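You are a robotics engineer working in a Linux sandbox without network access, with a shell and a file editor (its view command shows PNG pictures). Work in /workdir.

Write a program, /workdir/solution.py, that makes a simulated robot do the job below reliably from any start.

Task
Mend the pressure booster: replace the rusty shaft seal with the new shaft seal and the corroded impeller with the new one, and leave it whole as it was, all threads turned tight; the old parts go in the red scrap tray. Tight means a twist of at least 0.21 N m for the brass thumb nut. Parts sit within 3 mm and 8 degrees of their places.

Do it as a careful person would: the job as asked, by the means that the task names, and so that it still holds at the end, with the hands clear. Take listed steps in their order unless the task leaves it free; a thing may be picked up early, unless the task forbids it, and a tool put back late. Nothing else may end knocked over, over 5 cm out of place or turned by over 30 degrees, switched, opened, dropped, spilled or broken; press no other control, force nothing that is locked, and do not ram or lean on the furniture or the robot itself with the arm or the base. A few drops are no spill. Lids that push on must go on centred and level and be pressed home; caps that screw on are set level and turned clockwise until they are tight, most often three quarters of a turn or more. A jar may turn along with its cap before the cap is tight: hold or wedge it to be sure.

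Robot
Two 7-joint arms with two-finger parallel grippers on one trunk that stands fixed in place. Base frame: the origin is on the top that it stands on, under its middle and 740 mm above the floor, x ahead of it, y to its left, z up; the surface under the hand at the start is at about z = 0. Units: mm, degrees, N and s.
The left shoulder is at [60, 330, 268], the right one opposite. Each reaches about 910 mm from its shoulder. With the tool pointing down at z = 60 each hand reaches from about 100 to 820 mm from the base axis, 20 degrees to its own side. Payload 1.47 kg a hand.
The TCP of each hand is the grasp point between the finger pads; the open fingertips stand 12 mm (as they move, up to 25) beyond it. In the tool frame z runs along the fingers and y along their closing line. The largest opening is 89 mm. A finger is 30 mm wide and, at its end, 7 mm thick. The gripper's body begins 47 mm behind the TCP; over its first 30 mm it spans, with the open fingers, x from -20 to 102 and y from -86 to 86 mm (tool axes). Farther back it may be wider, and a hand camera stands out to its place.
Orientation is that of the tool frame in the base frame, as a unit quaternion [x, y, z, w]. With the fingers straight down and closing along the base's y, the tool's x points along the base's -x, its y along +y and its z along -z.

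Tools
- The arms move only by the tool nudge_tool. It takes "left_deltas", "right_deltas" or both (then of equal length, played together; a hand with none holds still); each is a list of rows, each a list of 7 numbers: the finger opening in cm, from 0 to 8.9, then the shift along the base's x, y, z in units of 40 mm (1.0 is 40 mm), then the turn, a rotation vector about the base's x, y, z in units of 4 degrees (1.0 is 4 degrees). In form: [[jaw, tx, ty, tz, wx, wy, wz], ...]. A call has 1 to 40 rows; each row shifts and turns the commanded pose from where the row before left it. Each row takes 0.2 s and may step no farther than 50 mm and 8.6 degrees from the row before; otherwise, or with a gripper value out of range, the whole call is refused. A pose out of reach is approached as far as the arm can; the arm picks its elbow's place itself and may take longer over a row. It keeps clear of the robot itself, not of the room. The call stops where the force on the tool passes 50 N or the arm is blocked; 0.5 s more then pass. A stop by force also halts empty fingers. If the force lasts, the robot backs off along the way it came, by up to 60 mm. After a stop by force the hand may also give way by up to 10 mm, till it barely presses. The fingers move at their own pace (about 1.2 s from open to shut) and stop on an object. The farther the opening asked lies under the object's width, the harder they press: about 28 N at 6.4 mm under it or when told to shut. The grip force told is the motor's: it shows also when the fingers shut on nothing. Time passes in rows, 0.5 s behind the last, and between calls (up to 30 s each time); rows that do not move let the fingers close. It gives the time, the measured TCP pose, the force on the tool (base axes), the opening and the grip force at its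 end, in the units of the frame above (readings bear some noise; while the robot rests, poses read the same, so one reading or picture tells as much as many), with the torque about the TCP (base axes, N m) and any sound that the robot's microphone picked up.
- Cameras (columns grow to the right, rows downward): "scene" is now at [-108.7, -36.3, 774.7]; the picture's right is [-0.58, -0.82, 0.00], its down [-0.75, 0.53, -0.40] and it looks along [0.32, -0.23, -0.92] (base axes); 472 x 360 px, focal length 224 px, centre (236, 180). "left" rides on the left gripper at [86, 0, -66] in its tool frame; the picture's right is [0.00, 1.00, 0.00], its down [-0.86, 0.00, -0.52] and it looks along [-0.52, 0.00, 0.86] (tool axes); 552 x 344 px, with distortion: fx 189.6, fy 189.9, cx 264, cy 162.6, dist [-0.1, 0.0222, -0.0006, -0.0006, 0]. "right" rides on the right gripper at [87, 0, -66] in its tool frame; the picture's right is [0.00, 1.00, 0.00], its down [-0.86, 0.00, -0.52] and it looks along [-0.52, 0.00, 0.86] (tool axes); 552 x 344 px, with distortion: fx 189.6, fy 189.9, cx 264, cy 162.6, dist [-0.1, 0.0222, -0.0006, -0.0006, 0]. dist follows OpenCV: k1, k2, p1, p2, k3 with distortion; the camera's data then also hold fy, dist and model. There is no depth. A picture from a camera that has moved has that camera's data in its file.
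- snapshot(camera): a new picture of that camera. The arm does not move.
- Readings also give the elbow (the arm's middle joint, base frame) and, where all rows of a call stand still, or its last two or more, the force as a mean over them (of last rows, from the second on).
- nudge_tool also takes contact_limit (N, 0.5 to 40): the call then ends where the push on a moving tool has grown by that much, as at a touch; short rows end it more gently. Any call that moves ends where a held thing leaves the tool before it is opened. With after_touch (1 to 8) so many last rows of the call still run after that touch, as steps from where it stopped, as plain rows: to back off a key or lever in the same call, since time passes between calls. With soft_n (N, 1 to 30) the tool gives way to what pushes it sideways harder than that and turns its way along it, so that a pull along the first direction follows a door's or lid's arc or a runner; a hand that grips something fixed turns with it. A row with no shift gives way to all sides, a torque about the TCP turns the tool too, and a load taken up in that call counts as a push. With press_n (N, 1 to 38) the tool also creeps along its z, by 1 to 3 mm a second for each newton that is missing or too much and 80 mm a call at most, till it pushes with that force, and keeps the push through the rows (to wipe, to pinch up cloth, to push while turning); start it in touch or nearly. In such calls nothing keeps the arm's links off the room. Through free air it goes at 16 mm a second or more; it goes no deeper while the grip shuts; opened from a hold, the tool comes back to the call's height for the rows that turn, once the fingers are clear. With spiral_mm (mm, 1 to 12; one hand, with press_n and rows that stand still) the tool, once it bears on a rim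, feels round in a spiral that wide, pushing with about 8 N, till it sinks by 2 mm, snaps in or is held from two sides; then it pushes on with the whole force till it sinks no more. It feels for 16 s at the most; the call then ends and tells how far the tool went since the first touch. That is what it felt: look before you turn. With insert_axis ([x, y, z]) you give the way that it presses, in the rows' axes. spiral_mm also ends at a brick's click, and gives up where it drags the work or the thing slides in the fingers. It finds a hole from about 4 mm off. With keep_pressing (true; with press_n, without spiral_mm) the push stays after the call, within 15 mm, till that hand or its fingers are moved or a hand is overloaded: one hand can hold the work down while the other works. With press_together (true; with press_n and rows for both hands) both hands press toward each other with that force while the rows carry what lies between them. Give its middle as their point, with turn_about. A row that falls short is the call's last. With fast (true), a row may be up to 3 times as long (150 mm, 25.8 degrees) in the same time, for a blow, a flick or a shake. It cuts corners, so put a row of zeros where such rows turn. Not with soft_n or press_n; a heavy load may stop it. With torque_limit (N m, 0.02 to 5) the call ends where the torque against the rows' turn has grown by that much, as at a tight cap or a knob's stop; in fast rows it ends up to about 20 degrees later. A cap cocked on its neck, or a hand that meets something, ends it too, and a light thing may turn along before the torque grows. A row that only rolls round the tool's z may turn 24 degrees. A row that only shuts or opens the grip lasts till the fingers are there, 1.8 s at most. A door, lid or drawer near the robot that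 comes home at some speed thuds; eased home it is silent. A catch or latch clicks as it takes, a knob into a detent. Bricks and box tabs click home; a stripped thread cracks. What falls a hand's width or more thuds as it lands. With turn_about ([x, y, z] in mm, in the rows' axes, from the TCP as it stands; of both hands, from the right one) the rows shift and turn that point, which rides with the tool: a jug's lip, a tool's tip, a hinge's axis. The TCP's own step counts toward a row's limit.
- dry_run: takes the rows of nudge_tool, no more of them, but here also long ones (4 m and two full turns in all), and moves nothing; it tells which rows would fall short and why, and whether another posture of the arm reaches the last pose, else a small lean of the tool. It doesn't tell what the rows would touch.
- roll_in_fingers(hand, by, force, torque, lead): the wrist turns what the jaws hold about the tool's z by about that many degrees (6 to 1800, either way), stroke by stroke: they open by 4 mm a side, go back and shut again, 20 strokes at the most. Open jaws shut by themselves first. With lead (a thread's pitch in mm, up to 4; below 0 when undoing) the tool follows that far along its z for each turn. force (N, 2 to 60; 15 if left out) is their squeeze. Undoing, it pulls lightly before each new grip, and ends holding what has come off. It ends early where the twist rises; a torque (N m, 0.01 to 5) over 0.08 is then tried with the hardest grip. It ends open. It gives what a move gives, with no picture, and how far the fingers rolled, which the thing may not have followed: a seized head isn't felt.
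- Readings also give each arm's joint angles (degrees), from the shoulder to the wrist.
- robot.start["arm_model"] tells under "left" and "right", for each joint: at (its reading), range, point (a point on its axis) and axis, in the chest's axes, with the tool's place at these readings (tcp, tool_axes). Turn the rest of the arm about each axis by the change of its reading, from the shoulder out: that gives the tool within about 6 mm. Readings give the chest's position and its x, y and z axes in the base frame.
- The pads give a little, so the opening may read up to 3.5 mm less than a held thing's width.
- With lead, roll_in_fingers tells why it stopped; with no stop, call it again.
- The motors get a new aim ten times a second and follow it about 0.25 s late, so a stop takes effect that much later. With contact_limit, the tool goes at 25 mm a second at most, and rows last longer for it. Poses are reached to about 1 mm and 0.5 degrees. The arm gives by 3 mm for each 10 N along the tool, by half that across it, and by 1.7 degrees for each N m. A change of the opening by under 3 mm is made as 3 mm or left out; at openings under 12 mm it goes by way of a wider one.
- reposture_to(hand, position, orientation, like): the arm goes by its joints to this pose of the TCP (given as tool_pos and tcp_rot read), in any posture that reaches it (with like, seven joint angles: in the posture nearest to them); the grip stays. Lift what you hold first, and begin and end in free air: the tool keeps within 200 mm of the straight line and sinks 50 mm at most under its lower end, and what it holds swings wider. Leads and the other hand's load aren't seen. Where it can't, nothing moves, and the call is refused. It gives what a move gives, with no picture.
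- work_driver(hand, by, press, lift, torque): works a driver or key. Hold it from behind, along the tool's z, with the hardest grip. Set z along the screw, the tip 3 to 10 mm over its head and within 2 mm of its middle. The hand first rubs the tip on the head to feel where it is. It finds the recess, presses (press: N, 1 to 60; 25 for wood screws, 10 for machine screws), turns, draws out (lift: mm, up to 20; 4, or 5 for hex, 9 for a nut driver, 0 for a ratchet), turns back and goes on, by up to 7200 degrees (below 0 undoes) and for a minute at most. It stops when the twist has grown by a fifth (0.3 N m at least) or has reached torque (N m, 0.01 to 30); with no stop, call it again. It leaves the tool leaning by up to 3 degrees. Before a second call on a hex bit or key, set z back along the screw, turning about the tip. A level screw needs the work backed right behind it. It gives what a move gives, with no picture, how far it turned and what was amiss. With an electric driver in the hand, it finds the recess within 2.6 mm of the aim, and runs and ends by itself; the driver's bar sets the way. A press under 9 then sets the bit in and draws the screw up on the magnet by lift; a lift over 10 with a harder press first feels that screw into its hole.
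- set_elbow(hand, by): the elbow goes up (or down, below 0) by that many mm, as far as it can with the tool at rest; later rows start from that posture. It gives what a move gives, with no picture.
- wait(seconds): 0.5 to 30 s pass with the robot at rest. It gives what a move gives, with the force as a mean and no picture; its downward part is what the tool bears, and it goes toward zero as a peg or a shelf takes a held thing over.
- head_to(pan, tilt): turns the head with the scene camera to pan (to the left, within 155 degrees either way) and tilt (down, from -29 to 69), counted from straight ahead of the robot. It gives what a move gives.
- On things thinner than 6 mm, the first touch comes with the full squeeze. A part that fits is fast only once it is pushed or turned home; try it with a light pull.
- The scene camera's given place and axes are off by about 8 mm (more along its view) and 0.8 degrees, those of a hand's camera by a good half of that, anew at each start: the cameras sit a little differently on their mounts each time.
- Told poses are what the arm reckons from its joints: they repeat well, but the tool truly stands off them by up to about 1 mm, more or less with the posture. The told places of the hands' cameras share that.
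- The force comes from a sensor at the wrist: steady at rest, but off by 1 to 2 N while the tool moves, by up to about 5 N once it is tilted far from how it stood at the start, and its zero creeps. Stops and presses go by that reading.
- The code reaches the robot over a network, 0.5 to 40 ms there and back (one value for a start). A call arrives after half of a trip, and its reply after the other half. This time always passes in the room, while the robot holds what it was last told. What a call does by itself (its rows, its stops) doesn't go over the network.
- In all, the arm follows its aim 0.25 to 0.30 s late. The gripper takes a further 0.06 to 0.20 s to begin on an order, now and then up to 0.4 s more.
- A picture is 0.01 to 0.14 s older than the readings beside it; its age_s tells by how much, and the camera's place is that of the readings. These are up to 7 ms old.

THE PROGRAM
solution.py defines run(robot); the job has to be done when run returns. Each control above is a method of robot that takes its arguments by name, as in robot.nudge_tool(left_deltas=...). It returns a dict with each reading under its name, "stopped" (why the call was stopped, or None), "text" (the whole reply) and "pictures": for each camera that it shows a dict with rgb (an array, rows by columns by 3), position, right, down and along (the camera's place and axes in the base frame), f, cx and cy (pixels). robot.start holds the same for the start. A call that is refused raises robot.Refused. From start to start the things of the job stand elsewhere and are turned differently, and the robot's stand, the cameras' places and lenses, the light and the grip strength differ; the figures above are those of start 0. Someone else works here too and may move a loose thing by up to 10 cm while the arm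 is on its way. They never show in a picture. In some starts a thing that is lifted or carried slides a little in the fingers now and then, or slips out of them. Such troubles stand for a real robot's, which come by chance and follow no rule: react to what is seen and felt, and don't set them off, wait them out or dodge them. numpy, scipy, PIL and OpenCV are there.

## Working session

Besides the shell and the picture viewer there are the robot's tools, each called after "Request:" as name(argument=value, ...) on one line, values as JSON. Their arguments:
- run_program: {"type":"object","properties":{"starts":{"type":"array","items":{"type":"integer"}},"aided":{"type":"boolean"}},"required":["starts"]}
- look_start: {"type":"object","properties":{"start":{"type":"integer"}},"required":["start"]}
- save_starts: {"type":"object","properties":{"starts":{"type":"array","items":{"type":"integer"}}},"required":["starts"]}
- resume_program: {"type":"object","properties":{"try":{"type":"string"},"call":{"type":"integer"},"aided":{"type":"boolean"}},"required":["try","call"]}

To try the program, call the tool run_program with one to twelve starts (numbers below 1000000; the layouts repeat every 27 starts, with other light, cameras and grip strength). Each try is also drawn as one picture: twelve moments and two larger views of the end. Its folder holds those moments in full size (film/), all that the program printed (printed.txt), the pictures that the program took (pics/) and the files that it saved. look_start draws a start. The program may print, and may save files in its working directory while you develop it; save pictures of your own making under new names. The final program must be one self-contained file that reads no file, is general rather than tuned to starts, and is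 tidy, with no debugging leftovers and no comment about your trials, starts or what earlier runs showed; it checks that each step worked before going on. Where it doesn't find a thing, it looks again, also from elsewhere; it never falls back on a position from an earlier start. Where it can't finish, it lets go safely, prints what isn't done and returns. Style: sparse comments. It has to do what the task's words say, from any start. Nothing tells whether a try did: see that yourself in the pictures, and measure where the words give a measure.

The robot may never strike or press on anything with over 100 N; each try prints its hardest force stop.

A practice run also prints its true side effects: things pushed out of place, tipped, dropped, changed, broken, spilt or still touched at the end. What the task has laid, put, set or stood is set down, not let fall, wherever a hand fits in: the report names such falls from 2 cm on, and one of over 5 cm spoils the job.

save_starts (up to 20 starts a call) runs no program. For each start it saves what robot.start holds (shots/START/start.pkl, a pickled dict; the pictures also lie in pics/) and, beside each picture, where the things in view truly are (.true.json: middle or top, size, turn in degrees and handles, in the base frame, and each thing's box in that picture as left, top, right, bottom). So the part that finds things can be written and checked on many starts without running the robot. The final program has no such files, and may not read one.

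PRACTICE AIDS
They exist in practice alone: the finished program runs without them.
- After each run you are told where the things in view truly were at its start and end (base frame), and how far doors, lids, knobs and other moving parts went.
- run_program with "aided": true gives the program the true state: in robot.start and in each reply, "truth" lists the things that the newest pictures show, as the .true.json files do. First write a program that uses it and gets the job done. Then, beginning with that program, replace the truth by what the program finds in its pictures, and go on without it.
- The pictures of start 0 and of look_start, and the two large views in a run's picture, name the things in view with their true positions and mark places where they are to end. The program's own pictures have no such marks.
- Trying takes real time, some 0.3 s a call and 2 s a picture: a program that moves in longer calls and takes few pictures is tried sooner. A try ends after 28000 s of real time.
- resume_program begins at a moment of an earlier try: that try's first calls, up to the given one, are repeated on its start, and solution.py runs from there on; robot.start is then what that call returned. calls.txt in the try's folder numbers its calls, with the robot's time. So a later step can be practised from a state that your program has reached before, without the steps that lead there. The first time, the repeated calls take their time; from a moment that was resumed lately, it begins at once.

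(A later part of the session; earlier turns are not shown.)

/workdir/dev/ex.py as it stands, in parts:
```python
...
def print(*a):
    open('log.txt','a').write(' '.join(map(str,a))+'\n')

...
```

View /workdir/v/a.png

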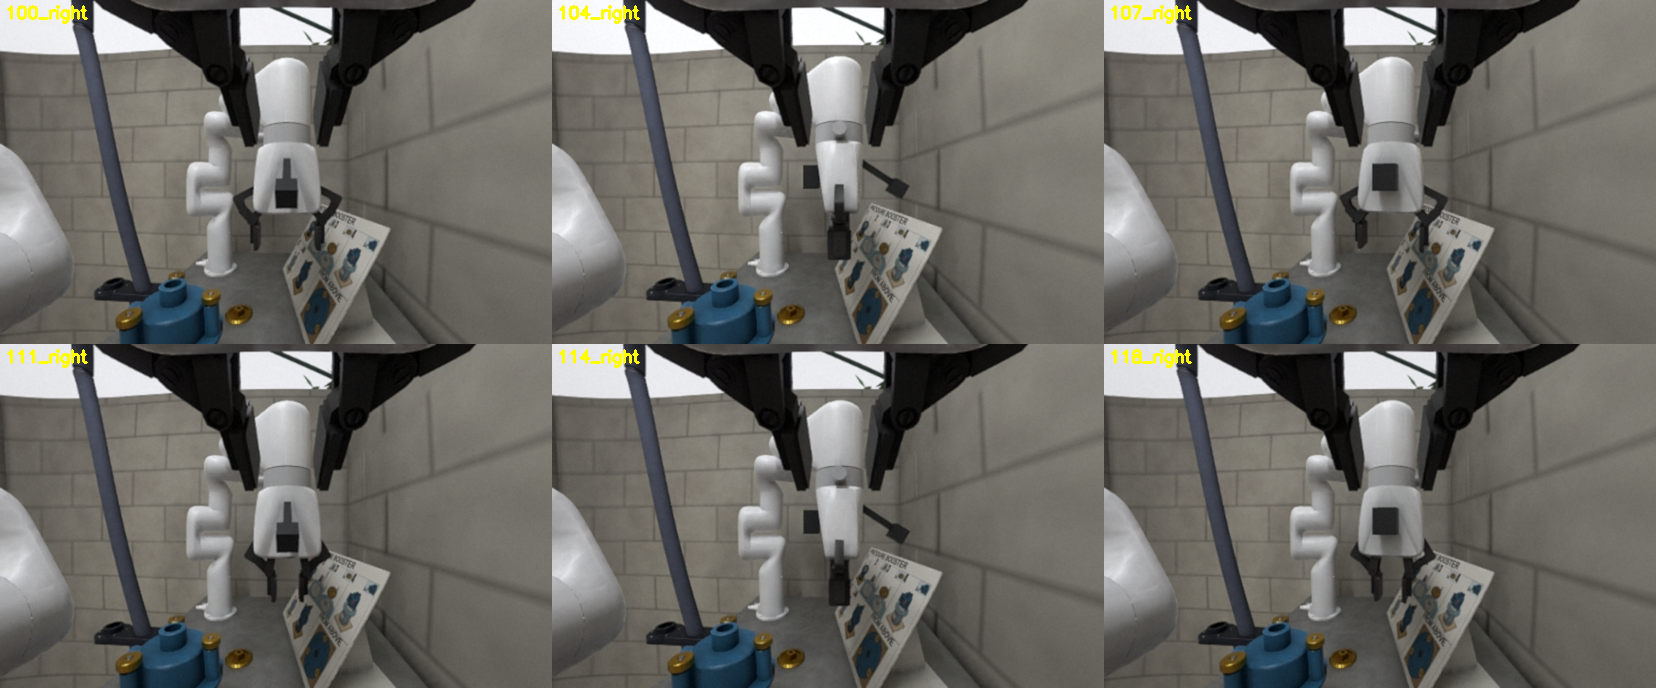

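View /workdir/v/b.png

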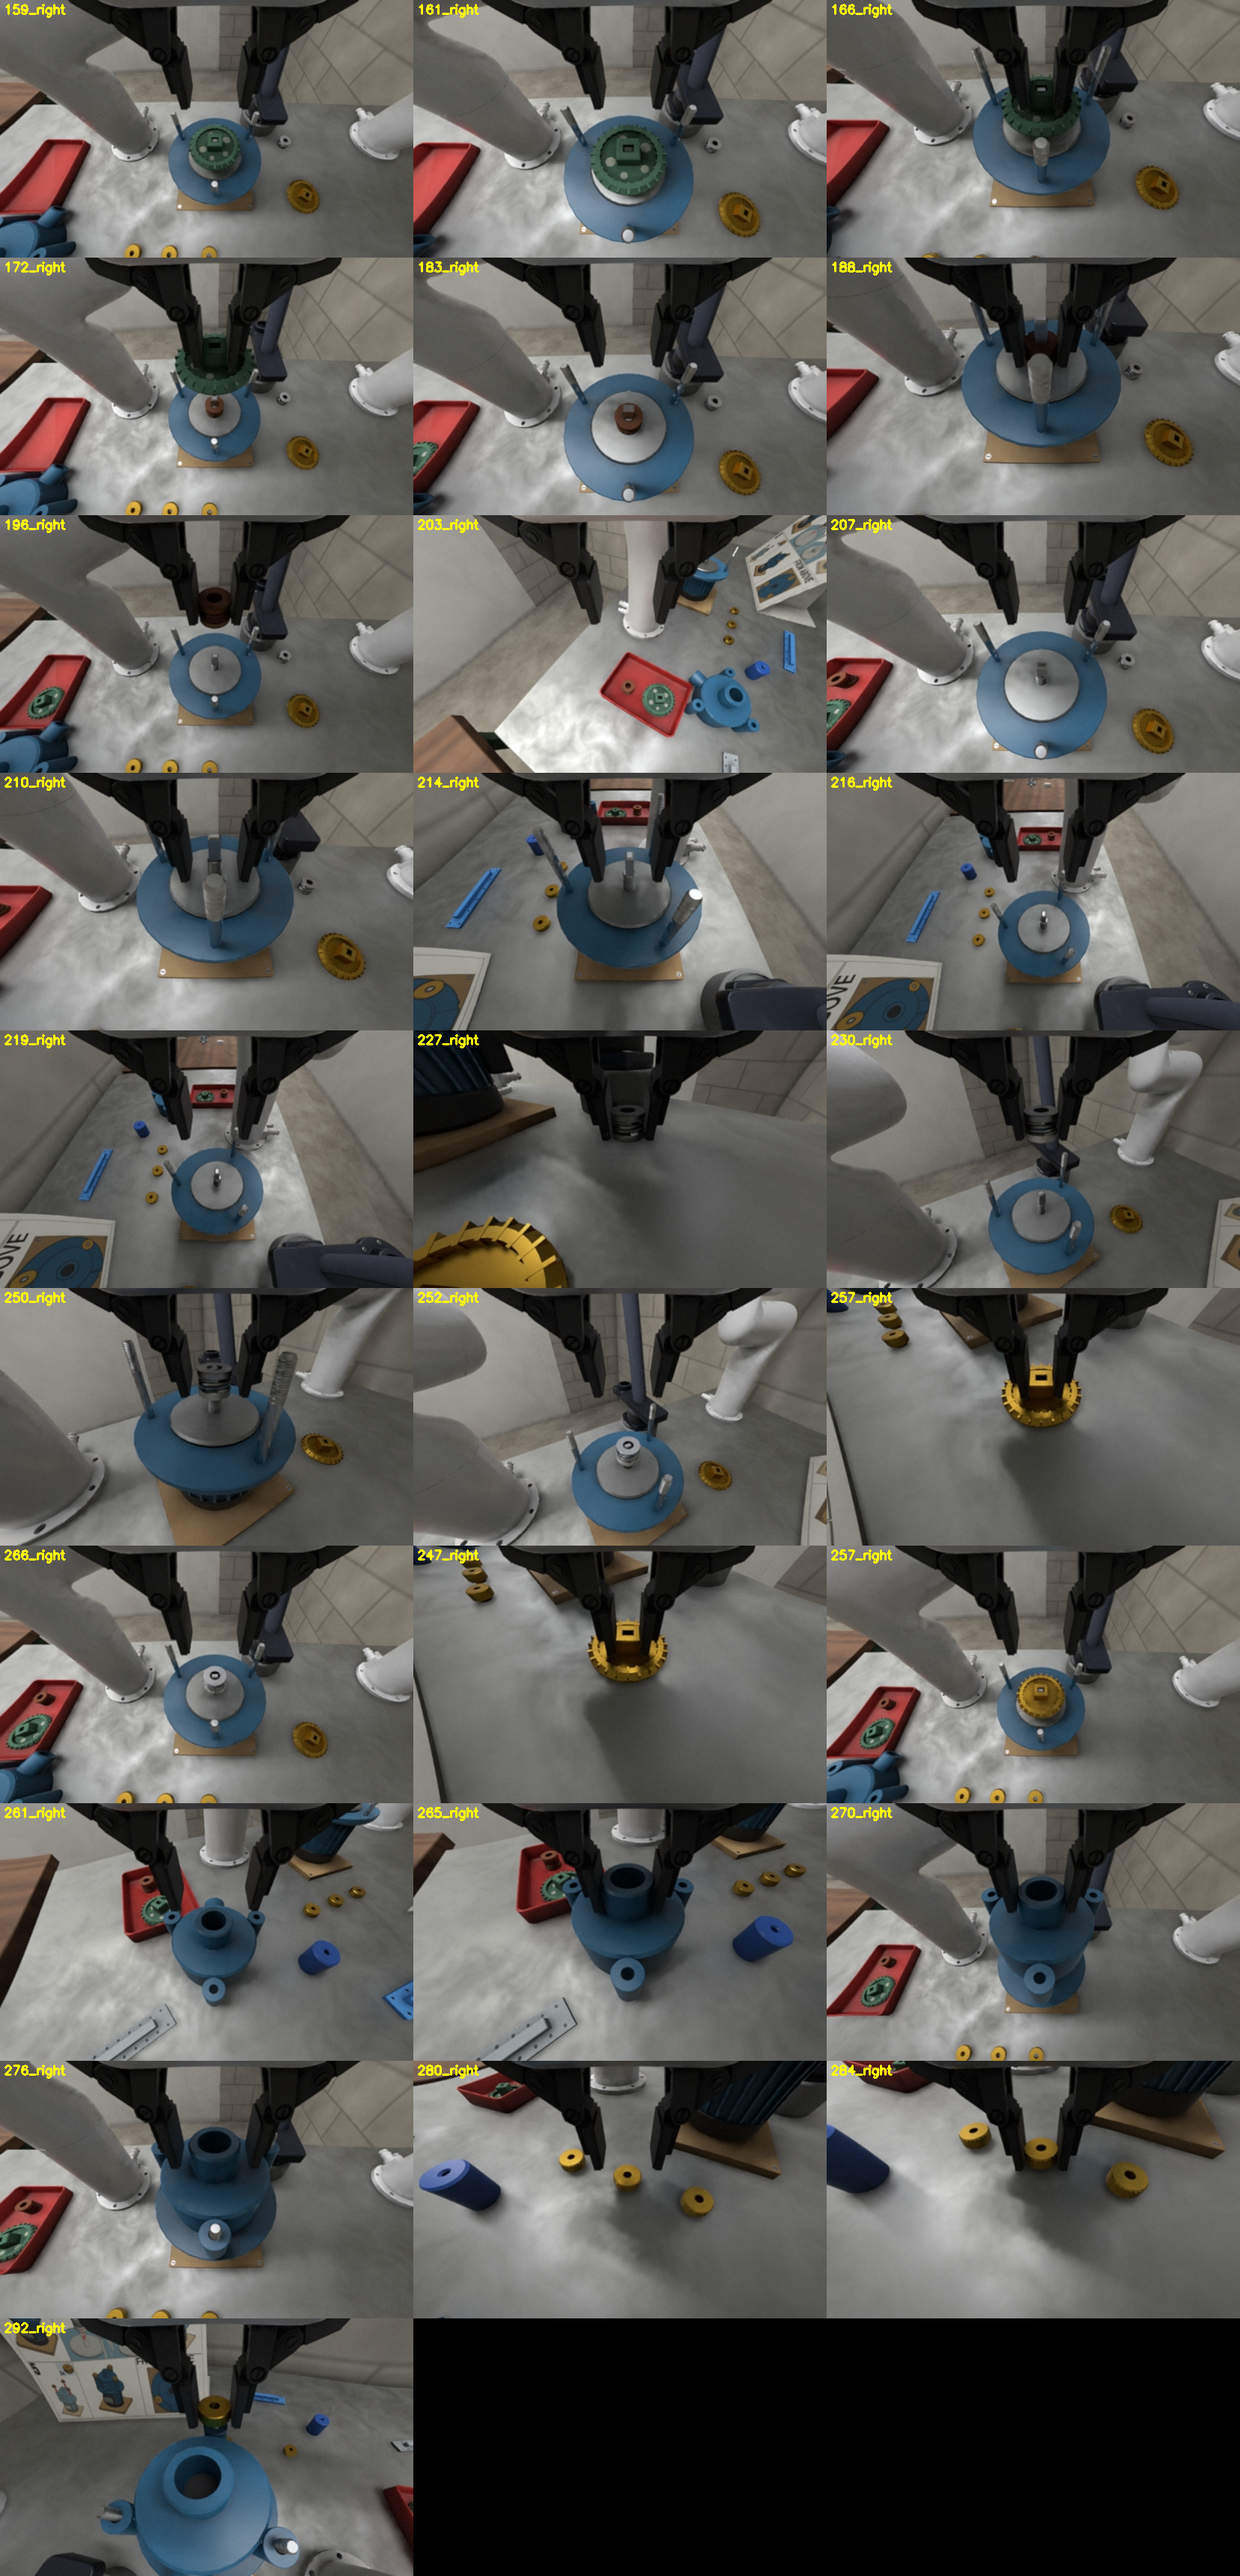

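```bash
cd /workdir; python3 - <<'E'
import cv2,numpy as np
ims=[]
for s in [1,3,4,5,6,7,8,12,15,16,17,18,19,23,24,26]:
    im=cv2.imread(f'shots/{s}/pics/000_scene.png'); cv2.putText(im,str(s),(5,20),0,0.7,(0,255,255),2); ims.append(im)
cv2.imwrite('v/a.png',np.vstack([np.hstack(ims[i:i+4]) for i in range(0,16,4)]))
E
```

```text
(no output)
```

View /workdir/v/a.png

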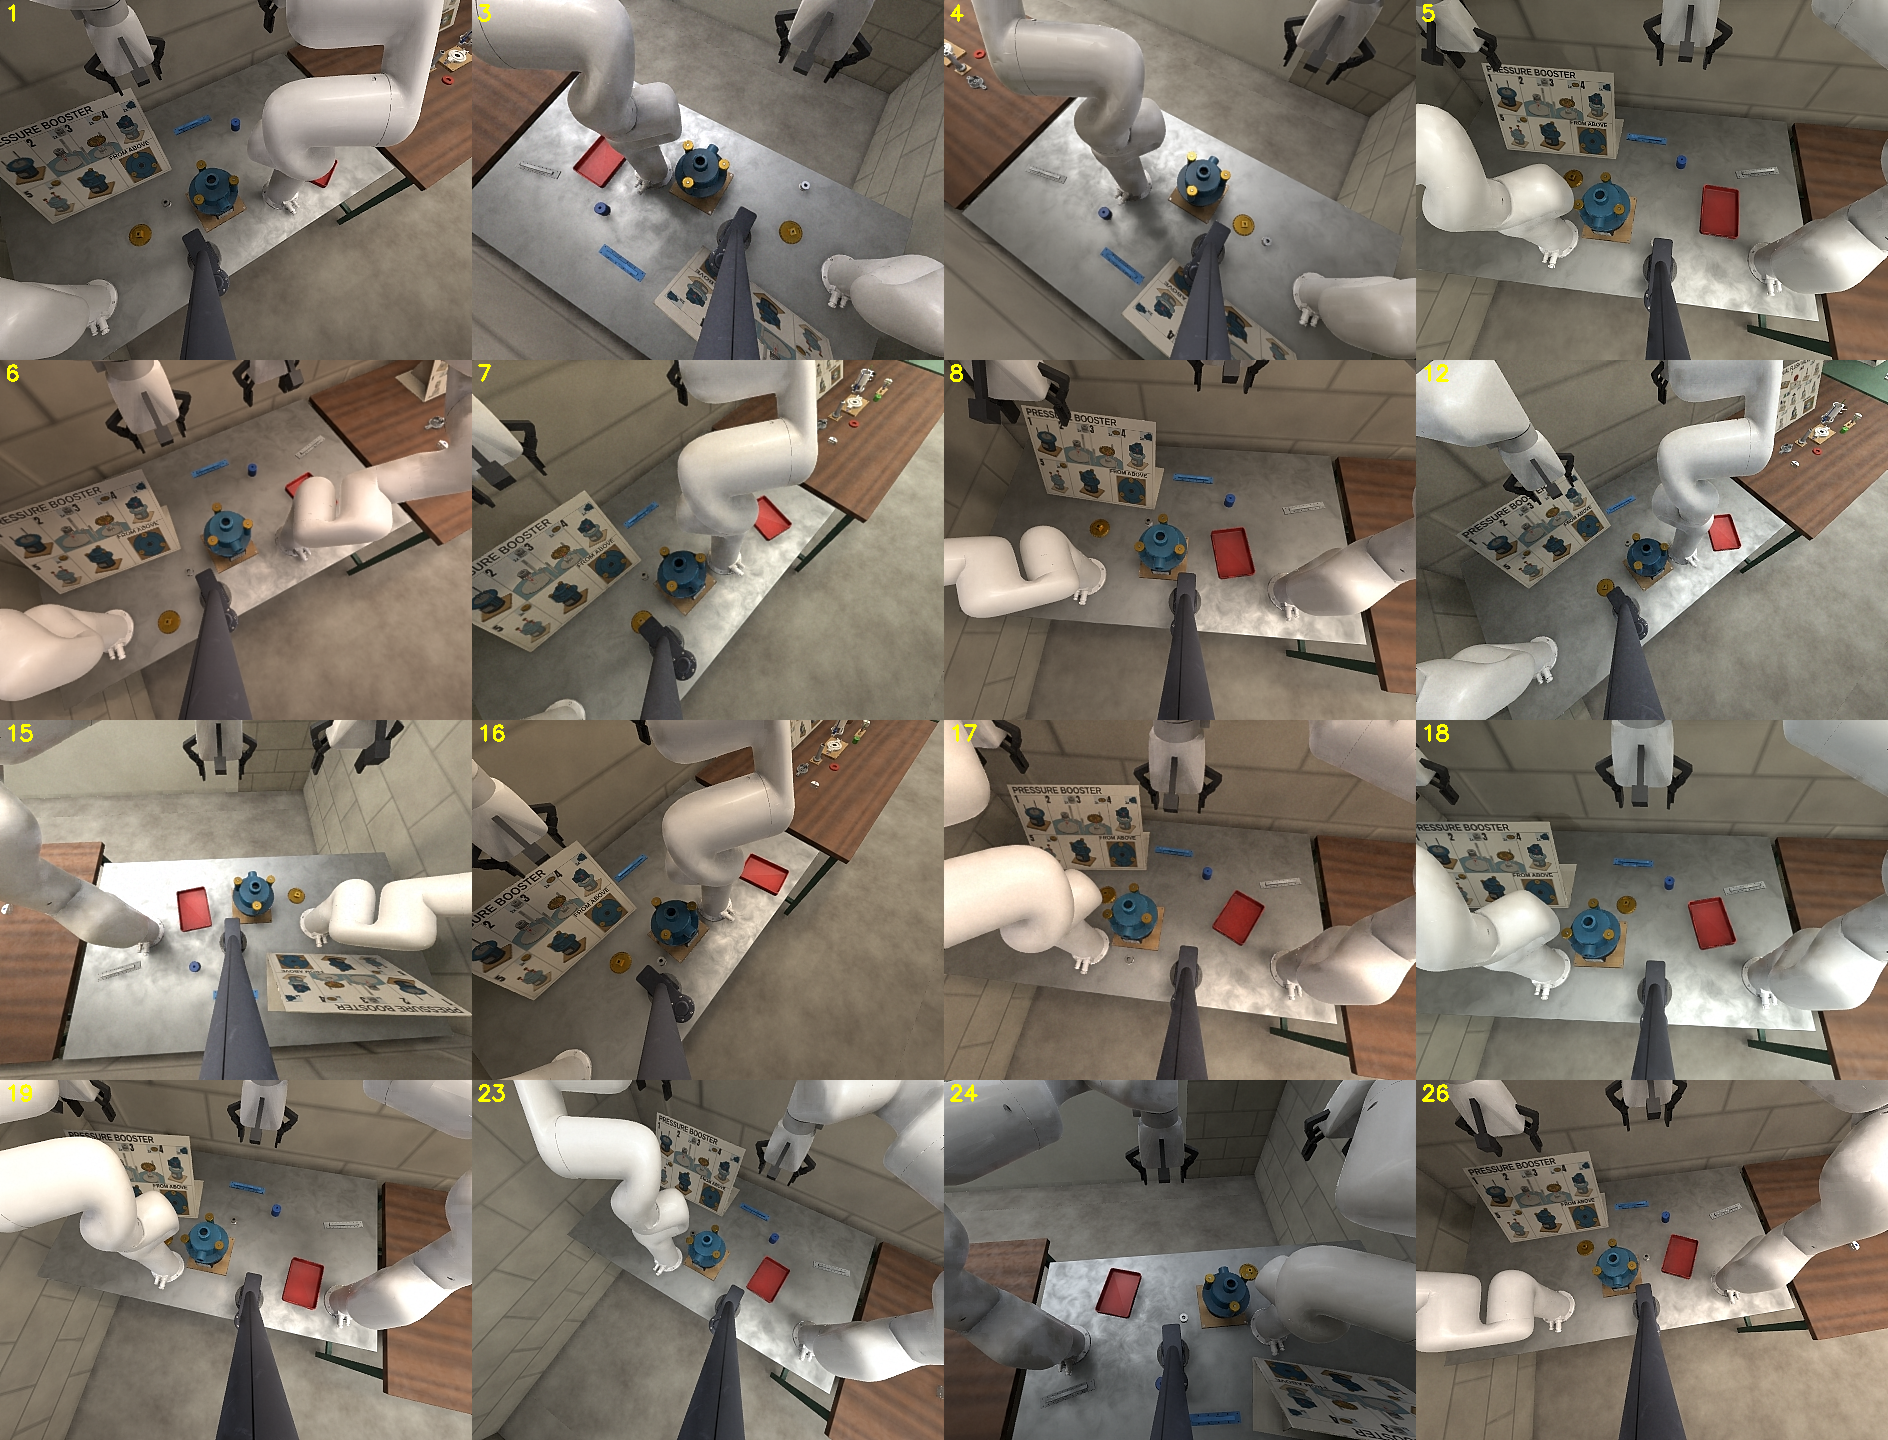

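```bash
cd /workdir; python3 dev/kin.py | head -18; cat shots/0/pics/000_right.json; echo; cat shots/0/pics/000_scene.json; echo; python3 -c "
import pickle
for s in (0,5,11):
    d=pickle.load(open(f'shots/{s}/start.pkl','rb'))
    for c,p in d['pictures'].items(): print(c,{k:(v if k!='rgb' else v.shape) for k,v in p.items() if k not in ('right','down','along')})
"; ls runs/019_start0 runs/019_start0/pics
```

```text
[ -40.9  330.  1150.3] [[-1.0, 0.0, 0.0], [-0.0, -1.0, -0.0], [-0.0, -0.0, 1.0]]
[[  60.   330.   268.     0.     0.    -1. ]
 [  60.   330.   268.     0.     1.     0. ]
 [  60.   329.9  561.1   -0.    -0.    -1. ]
 [ 112.5  329.9  561.     0.     1.    -0. ]
 [  35.1  330.   903.5   -0.     0.    -1. ]
 [  35.1  330.   903.5   -0.     1.    -0. ]
 [ -40.9  330.  1000.5   -0.     0.    -1. ]]
[ -41.2 -330.  1150.3] [[-1.0, -0.0, -0.0], [0.0, -1.0, 0.0], [-0.0, 0.0, 1.0]]
[[  60.  -330.   268.     0.     0.     1. ]
 [  60.  -330.   268.     0.     1.     0. ]
 [  59.9 -330.   561.    -0.    -0.     1. ]
 [ 112.5 -330.1  561.     0.     1.    -0. ]
 [  34.9 -330.   903.5   -0.     0.     1. ]
 [  34.9 -330.   903.5    0.     1.    -0. ]
 [ -41.2 -330.  1000.5   -0.     0.     1. ]]
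[  67.1  -20.2  -18.4  119.2   -6.3   80.  -119.1] [66.1, -20.2, -17.8, 119.4, -5.7, 79.8, -119.5] [ 0.3  0.4 -0.1]
[  59.3  -34.7  -15.   144.3  -23.6   62.8 -114.1] [59.0, -34.4, -14.6, 144.2, -23.6, 63.1, -114.0] [-0.3  0.3 -0.5]
{"position": [245.5, -495.2, 489.5], "right": [-0.0016, 1.0, -0.0005], "down": [0.8558, 0.0017, 0.5174], "along": [0.5174, 0.0003, -0.8558], "f": 189.6, "cx": 264.0, "cy": 162.6, "fy": 189.9, "dist": [-0.1, 0.0222, -0.0006, -0.0006, 0], "model": "radial", "age_s": 0.027}
{"position": [-108.7, -36.3, 774.7], "right": [-0.5771, -0.8167, 0.0], "down": [-0.7498, 0.5299, -0.3963], "along": [0.3236, -0.2287, -0.9181], "f": 224.0, "cx": 236.0, "cy": 180.0, "age_s": 0.049}
scene {'position': array([-108.7,  -36.3,  774.7]), 'f': 224.0, 'cx': 236.0, 'cy': 180.0, 'age_s': 0.049, 'rgb': (360, 472, 3)}
right {'position': array([ 245.5, -495.2,  489.5]), 'f': 189.6, 'cx': 264.0, 'cy': 162.6, 'fy': 189.9, 'dist': array([-0.1   ,  0.0222, -0.0006, -0.0006,  0.    ]), 'model': 'radial', 'age_s': 0.027, 'rgb': (344, 552, 3)}
left {'position': array([231.5, -35.2, 483.5]), 'f': 189.6, 'cx': 264.0, 'cy': 162.6, 'fy': 189.9, 'dist': array([-0.1   ,  0.0222, -0.0006, -0.0006,  0.    ]), 'model': 'radial', 'age_s': 0.043, 'rgb': (344, 552, 3)}
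scene {'position': array([-93.1,   7.6, 778.3]), 'f': 244.4, 'cx': 236.0, 'cy': 180.0, 'age_s': 0.032, 'rgb': (360, 472, 3)}
right {'position': array([305.9,   2.2, 494.4]), 'f': 189.6, 'cx': 264.0, 'cy': 162.6, 'fy': 189.9, 'dist': array([-0.1   ,  0.0222, -0.0006, -0.0006,  0.    ]), 'model': 'radial', 'age_s': 0.02, 'rgb': (344, 552, 3)}
left {'position': array([310.1, 514.6, 433.9]), 'f': 189.6, 'cx': 264.0, 'cy': 162.6, 'fy': 189.9, 'dist': array([-0.1   ,  0.0222, -0.0006, -0.0006,  0.    ]), 'model': 'radial', 'age_s': 0.047, 'rgb': (344, 552, 3)}
scene {'position': array([-126.2,  -49.2,  772.4]), 'f': 198.1, 'cx': 236.0, 'cy': 180.0, 'age_s': 0.027, 'rgb': (360, 472, 3)}
right {'position': array([ 281.4, -512.4,  456.9]), 'f': 189.6, 'cx': 264.0, 'cy': 162.6, 'fy': 189.9, 'dist': array([-0.1   ,  0.0222, -0.0006, -0.0006,  0.    ]), 'model': 'radial', 'age_s': 0.049, 'rgb': (344, 552, 3)}
left {'position': array([305.4, -11.8, 483.8]), 'f': 189.6, 'cx': 264.0, 'cy': 162.6, 'fy': 189.9, 'dist': array([-0.1   ,  0.0222, -0.0006, -0.0006,  0.    ]), 'model': 'radial', 'age_s': 0.031, 'rgb': (344, 552, 3)}
runs/019_start0:
calls.txt
film
film.png
log.txt
pics
printed.txt
solution.py

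runs/019_start0/pics:
000_left.json
000_left.png
000_right.json
000_right.png
000_scene.json
000_scene.png
061_right.json
061_right.png
```

```bash
mkdir -p /workdir/src; cd /workdir; cat > src/a_head.py <<'E'
"""Mends the pressure booster: strips it, scraps the old impeller and seal, fits the new ones and closes it again."""
from collections import namedtuple

import cv2
import numpy as np
from scipy import ndimage
from scipy.optimize import least_squares
from scipy.spatial.transform import Rotation

UP = np.array([0.0, 0.0, 1.0])


class Failed(Exception):
    pass


def wrap(angle, period=360):
    return (angle + period / 2) % period - period / 2


def direction(angle):
    a = np.radians(angle)
    return np.stack([np.cos(a), np.sin(a)], -1)


def bearing(v):
    return np.degrees(np.arctan2(v[..., 1], v[..., 0]))


def length(v):
    return np.linalg.norm(v, axis=-1)


def turned(xy, angle):
    c, s = np.moveaxis(direction(angle), -1, 0)
    return np.stack([c * xy[..., 0] - s * xy[..., 1], s * xy[..., 0] + c * xy[..., 1]], -1)


def at_height(xy, z):
    return np.concatenate([xy[..., :2], np.broadcast_to(z, xy.shape[:-1])[..., None]], -1)


def grid(*axes):
    return np.stack(np.meshgrid(*axes, indexing='ij'), -1).astype(float)


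E
cat > src/b_arm.py <<'E'
# ---- The arms: kinematics and room needed ----

SIDE = {'left': 1, 'right': -1}
JOINTS = np.array([[0, 0, 268], [0, 0, 268], [0, 0, 561], [52.5, 0, 561], [-25, 0, 903.5], [-25, 0, 903.5],
                   [-101, 0, 1000.5]])
TCP = np.array([-101, 0, 1150.3])
JOINT_RANGE = np.array([[-170, -110, -170, 25, -170, -90, -150], [170, 110, 170, 177, 170, 170, 150]])
PINCH = 19.0  # parts are held this far beyond the TCP, near the ends of the pads


def foot(hand):
    return np.array([60.0, 330.0 * SIDE[hand]])


def attitude(heading, lean=0):
    """Fingers down, the camera toward `heading`, the wrist leaning toward the camera by `lean`."""
    return Rotation.from_euler('ZY', np.stack(np.broadcast_arrays(heading + 180, 180 - lean), -1), degrees=True)


def link_frames(hand, q):
    rot, shift, frames = np.eye(3)[None], at_height(foot(hand), 0)[None], []
    for i, point in enumerate(JOINTS):
        axis = np.array([0, 1, 0] if i % 2 else [0, 0, -SIDE[hand]])
        step = Rotation.from_rotvec(np.outer(q[:, i], axis), degrees=True).as_matrix()
        shift, rot = shift + rot @ point - rot @ step @ point, rot @ step
        frames.append((rot, shift, rot @ axis))
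    return frames, rot @ TCP + shift, rot * [-1, -1, 1]


def postures(hand, pinch, rot):
    """Joint angles, with the elbow upright, that bring the pinch point to each pose, and whether they do."""
    tcp = np.atleast_2d(pinch - rot.apply([0, 0, PINCH]))
    axes = rot.as_matrix().reshape(-1, 3, 3)
    outward = bearing(tcp[:, :2] - 200 * axes[:, :2, 2] - foot(hand))
    q = np.tile([0.0, -5, 0, 115, 0, 70, 0], (len(tcp), 1))
    q[:, 0], q[:, 6] = -SIDE[hand] * outward, SIDE[hand] * wrap(bearing(axes[:, :, 0]) - outward)
    free = [0, 1, 3, 4, 5, 6]
    for _ in range(10):
        frames, tip, tool = link_frames(hand, q)
        error = np.c_[(tcp - tip) / 1000, Rotation.from_matrix(axes @ tool.transpose(0, 2, 1)).as_rotvec()]
        rates = np.stack([np.c_[np.cross(a, tip - r @ p - s) / 1000, a] for (r, s, a), p in zip(frames, JOINTS)], 1)
        rates = rates[:, free]
        step = np.linalg.solve(rates @ rates.transpose(0, 2, 1) + 1e-5 * np.eye(6), rates @ error[..., None])
        q[:, free] += np.degrees(step[..., 0]).clip(-25, 25)
    return q, (length(error) < 1e-3) & (q > JOINT_RANGE[0]).all(1) & (q < JOINT_RANGE[1]).all(1)


E
cat src/a_head.py src/b_arm.py > solution.py; cat >> solution.py <<'E'
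import json, time
def run(robot):
    T={}
    def note(r):
        for t in r.get('truth',[]):
            T[t['name']+(str(t['centre']) if 'nut' in t['name'] else '')]={k:v for k,v in t.items() if k!='box'}
        return r
    def log(*a): open('log.txt','a').write(' '.join(map(str,a))+'\n')
    def go(h,p,heading,lean=0):
        R=attitude(heading,lean); p=np.array(p,float); q,ok=postures(h,p,R)
        try:
            r=note(robot.reposture_to(hand=h,position=(p-R.apply([0,0,PINCH])).tolist(),orientation=R.as_quat().tolist(),like=q[0].tolist()))
            log(h,r['t'],ok,q[0].round(),np.round(r[h+'_joint angles']),r['stopped'],[l for l in r['text'].split('\n') if not l.startswith(('t:','left','right','chest','head'))])
        except robot.Refused as e: log('refused',h,p,heading,e)
    t0=time.time()
    note(robot.start)
    pump=np.array(T['booster casing']['centre'][:2]); h='left' if pump[1]>0 else 'right'
    robot.nudge_tool(left_deltas=[[4,0,0,0.5,0,0,0]],right_deltas=[[4,0,0,0.5,0,0,0]])
    for a in sorted(SIDE,key=lambda a:-abs(robot.start[a+'_tool_pos'][1])): go(a,[390,330*SIDE[a],480],-90*SIDE[a])
    for pan in (-90,0,90):
        robot.head_to(pan=pan,tilt=69); note(robot.snapshot(camera='scene'))
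    out=bearing(pump-foot(h))
    for d,z in ((-135,340),(-45,250),(45,250),(135,340)):
        go(h,[*pump,z],out+d); note(robot.snapshot(camera=h))
    go(h,[pump[0]+120,pump[1]+180*SIDE[h],400],-90*SIDE[h]+SIDE[h]*-20); note(robot.snapshot(camera=h))
    go(h,[pump[0]+60,pump[1]-220*SIDE[h],400],-SIDE[h]*170); note(robot.snapshot(camera=h))
    json.dump(T,open('truth.json','w'),default=lambda x:np.asarray(x).tolist())
    log(time.time()-t0)
E
python3 -c "
exec(open('solution.py').read())
print(postures('right',np.array([260,-150,331.]),attitude(45)), postures('left',np.array([420,200,431.]),attitude(-20)))"
```

```text
(array([[ 4.19872125e+01, -4.05553815e+01,  0.00000000e+00,
         1.31465416e+02,  1.77894032e-15,  8.90899656e+01,
        -3.01278750e+00]]), array([ True])) (array([[ 1.98552144e+01, -1.37724904e+01,  0.00000000e+00,
         9.44909768e+01, -7.54301071e-16,  9.92815136e+01,
        -1.44785631e-01]]), array([ True]))
```

Request:
run_program(starts=[27,30,34], aided=true)

```text
start 27: the program ran to its end; ended at 31 s after 21 calls; force stops 0; side effects: none; picture: runs/020_start27/film.png
truly, at the start (base frame, mm): new shaft seal middle [71.0, 56.0, 11.0], turned 44.0 degrees; new impeller middle [201.0, 73.0, 10.0], turned 143.0 degrees; booster casing middle [147.0, -120.0, 152.0], turned -90.0 degrees; brass thumb nut middle [210.0, -120.0, 172.0], turned -90.0 degrees; brass thumb nut middle [120.0, -65.0, 172.0], turned -90.0 degrees; brass thumb nut middle [120.0, -175.0, 172.0], turned -90.0 degrees; pump scrap top [160.0, -513.0, 4.0], turned -91.0 degrees; grey nozzle strip middle [378.0, -620.0, 8.0], turned -76.0 degrees; blue float middle [378.0, -340.0, 21.0], turned -79.0 degrees; booster leaflet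 middle [438.0, 147.0, 133.0], turned -81.0 degrees; red scrap tray middle [160.0, -513.0, 14.0], turned -91.0 degrees
truly, at the end (base frame, mm): new shaft seal middle [71.0, 56.0, 11.0], turned 44.0 degrees; new impeller middle [201.0, 73.0, 10.0], turned 143.0 degrees; booster casing middle [147.0, -120.0, 152.0], turned -90.0 degrees; brass thumb nut middle [210.0, -120.0, 172.0], turned -90.0 degrees; brass thumb nut middle [120.0, -65.0, 172.0], turned -90.0 degrees; brass thumb nut middle [120.0, -175.0, 172.0], turned -90.0 degrees; pump scrap top [160.0, -513.0, 4.0], turned -91.0 degrees; booster leaflet middle [438.0, 147.0, 133.0], turned -81.0 degrees

start 30: the program ran to its end; ended at 34 s after 21 calls; force stops 0; side effects: none; picture: runs/020_start30/film.png
truly, at the start (base frame, mm): new shaft seal middle [259.0, -124.0, 11.0], turned -175.0 degrees; new impeller middle [103.0, -147.0, 10.0], turned 134.0 degrees; booster casing middle [103.0, 170.0, 152.0], turned 90.0 degrees; brass thumb nut middle [40.0, 170.0, 172.0], turned 90.0 degrees; brass thumb nut middle [130.0, 115.0, 172.0], turned 90.0 degrees; brass thumb nut middle [130.0, 225.0, 172.0], turned 90.0 degrees
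truly, at the end (base frame, mm): new shaft seal middle [259.0, -124.0, 11.0], turned -175.0 degrees; new impeller middle [103.0, -147.0, 10.0], turned 134.0 degrees; booster casing middle [103.0, 170.0, 152.0], turned 90.0 degrees; brass thumb nut middle [40.0, 170.0, 172.0], turned 90.0 degrees; brass thumb nut middle [130.0, 115.0, 172.0], turned 90.0 degrees; brass thumb nut middle [130.0, 225.0, 172.0], turned 90.0 degrees

start 34: the program ran to its end; ended at 32 s after 21 calls; force stops 0; side effects: none; picture: runs/020_start34/film.png
truly, at the start (base frame, mm): new shaft seal middle [219.0, -92.0, 11.0], turned -173.0 degrees; new impeller middle [108.0, 12.0, 10.0], turned -1.0 degrees; booster casing middle [97.0, -170.0, 152.0], turned -90.0 degrees; brass thumb nut middle [160.0, -170.0, 172.0], turned -90.0 degrees; brass thumb nut middle [70.0, -115.0, 172.0], turned -90.0 degrees; brass thumb nut middle [70.0, -225.0, 172.0], turned -90.0 degrees; pump scrap top [50.0, -569.0, 4.0], turned -104.0 degrees; booster leaflet middle [377.0, 84.0, 133.0], turned -92.0 degrees; blue nozzle strip middle [428.0, -250.0, 8.0], turned -92.0 degrees
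truly, at the end (base frame, mm): new shaft seal middle [219.0, -92.0, 11.0], turned -173.0 degrees; new impeller middle [108.0, 12.0, 10.0], turned -1.0 degrees; booster casing middle [97.0, -170.0, 152.0], turned -90.0 degrees; brass thumb nut middle [160.0, -170.0, 172.0], turned -90.0 degrees; brass thumb nut middle [70.0, -115.0, 172.0], turned -90.0 degrees; brass thumb nut middle [70.0, -225.0, 172.0], turned -90.0 degrees; booster leaflet middle [377.0, 84.0, 133.0], turned -92.0 degrees
```

```bash
cd /workdir; for r in runs/02*; do echo $r; cat $r/log.txt; done
```

```text
runs/020_start27
right 6.6 [ True] [  0. -19.   0.  90.  -0. 109. -90.] [ -1. -19.   1.  90.   0. 109. -90.] None []
left 8.5 [ True] [  0. -19.   0.  90.  -0. 109. -90.] [  1. -19.  -1.  90.  -0. 109. -90.] None []
right 19.6 [ True] [ 67. -48.   0. 134.   0.  94. 135.] [ 63. -48.   3. 134.   2.  94. 132.] None []
right 22.1 [ True] [ 67. -52.   0. 151.   0.  82.  45.] [ 66. -52.   1. 150.   1.  82.  44.] None []
right 24.7 [ True] [ 67. -52.   0. 151.  -0.  82. -45.] [ 67. -52.   1. 151.   0.  82. -46.] None []
right 27.2 [ True] [  67.  -48.    0.  134.   -0.   94. -135.] [  68.  -48.   -0.  134.   -0.   94. -135.] None []
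right 29.2 [ True] [   8.  -47.    0.  123.   -0.  104. -102.] [   9.  -47.   -0.  123.   -0.  105. -101.] None []
right 31.3 [ True] [ 71.  -2.   0.  88.  -0.  94. -99.] [ 66.  -2.   5.  88.   0.  94. -99.] None []
21.166626691818237
runs/020_start30
left 6.9 [ True] [  0. -19.   0.  90.  -0. 109. -90.] [  2. -19.  -2.  90.  -0. 109. -89.] None []
right 8.7 [ True] [  0. -19.   0.  90.  -0. 109. -90.] [  1. -19.  -1.  90.   0. 109. -90.] None []
left 17.4 [ True] [  75.  -60.    0.  138.   -0.  102. -135.] [  76.  -60.   -0.  138.   -0.  102. -134.] None []
left 19.9 [ True] [ 75. -67.   0. 156.  -0.  92. -45.] [ 74. -68.   1. 156.   1.  92. -46.] None []
left 22.5 [ True] [ 75. -67.   0. 156.   0.  92.  45.] [ 71. -68.   2. 156.   2.  92.  42.] None []
left 25.0 [ True] [ 75. -60.   0. 138.   0. 102. 135.] [ 70. -61.   2. 138.   2. 102. 131.] None []
left 30.5 [ True] [  -7.  -55.    0.  126.   -0.  109. -117.] [  -6.  -55.   -0.  126.   -0.  109. -116.] None []
left 33.7 [ True] [ 75. -14.   0. 100.  -0.  94. -95.] [ 73. -14.   2. 100.   1.  94. -96.] None []
20.583155632019043
runs/020_start34
right 6.5 [ True] [  0. -19.   0.  90.  -0. 109. -90.] [  0. -19.   0.  90.  -0. 109. -90.] None []
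left 8.9 [ True] [  0. -19.   0.  90.  -0. 109. -90.] [  1. -19.  -1.  90.  -0. 108. -90.] None []
right 19.6 [ True] [ 77. -61.   0. 138.   0. 102. 135.] [ 72. -61.   2. 138.   2. 102. 131.] None []
right 22.1 [ True] [ 77. -68.   0. 156.   0.  92.  45.] [ 74. -68.   2. 156.   2.  92.  43.] None []
right 24.6 [ True] [ 77. -68.   0. 156.  -0.  92. -45.] [ 76. -68.   0. 156.   0.  92. -46.] None []
right 27.1 [ True] [  77.  -61.    0.  138.   -0.  102. -135.] [  78.  -61.   -0.  138.   -0.  102. -135.] None []
right 29.4 [ True] [  -7.  -56.    0.  126.   -0.  110. -117.] [  -5.  -56.   -1.  126.   -0.  110. -116.] None []
right 31.7 [ True] [ 76. -14.   0. 100.  -0.  94. -94.] [ 73. -14.   2. 100.   1.  94. -95.] None []
19.79586911201477
```

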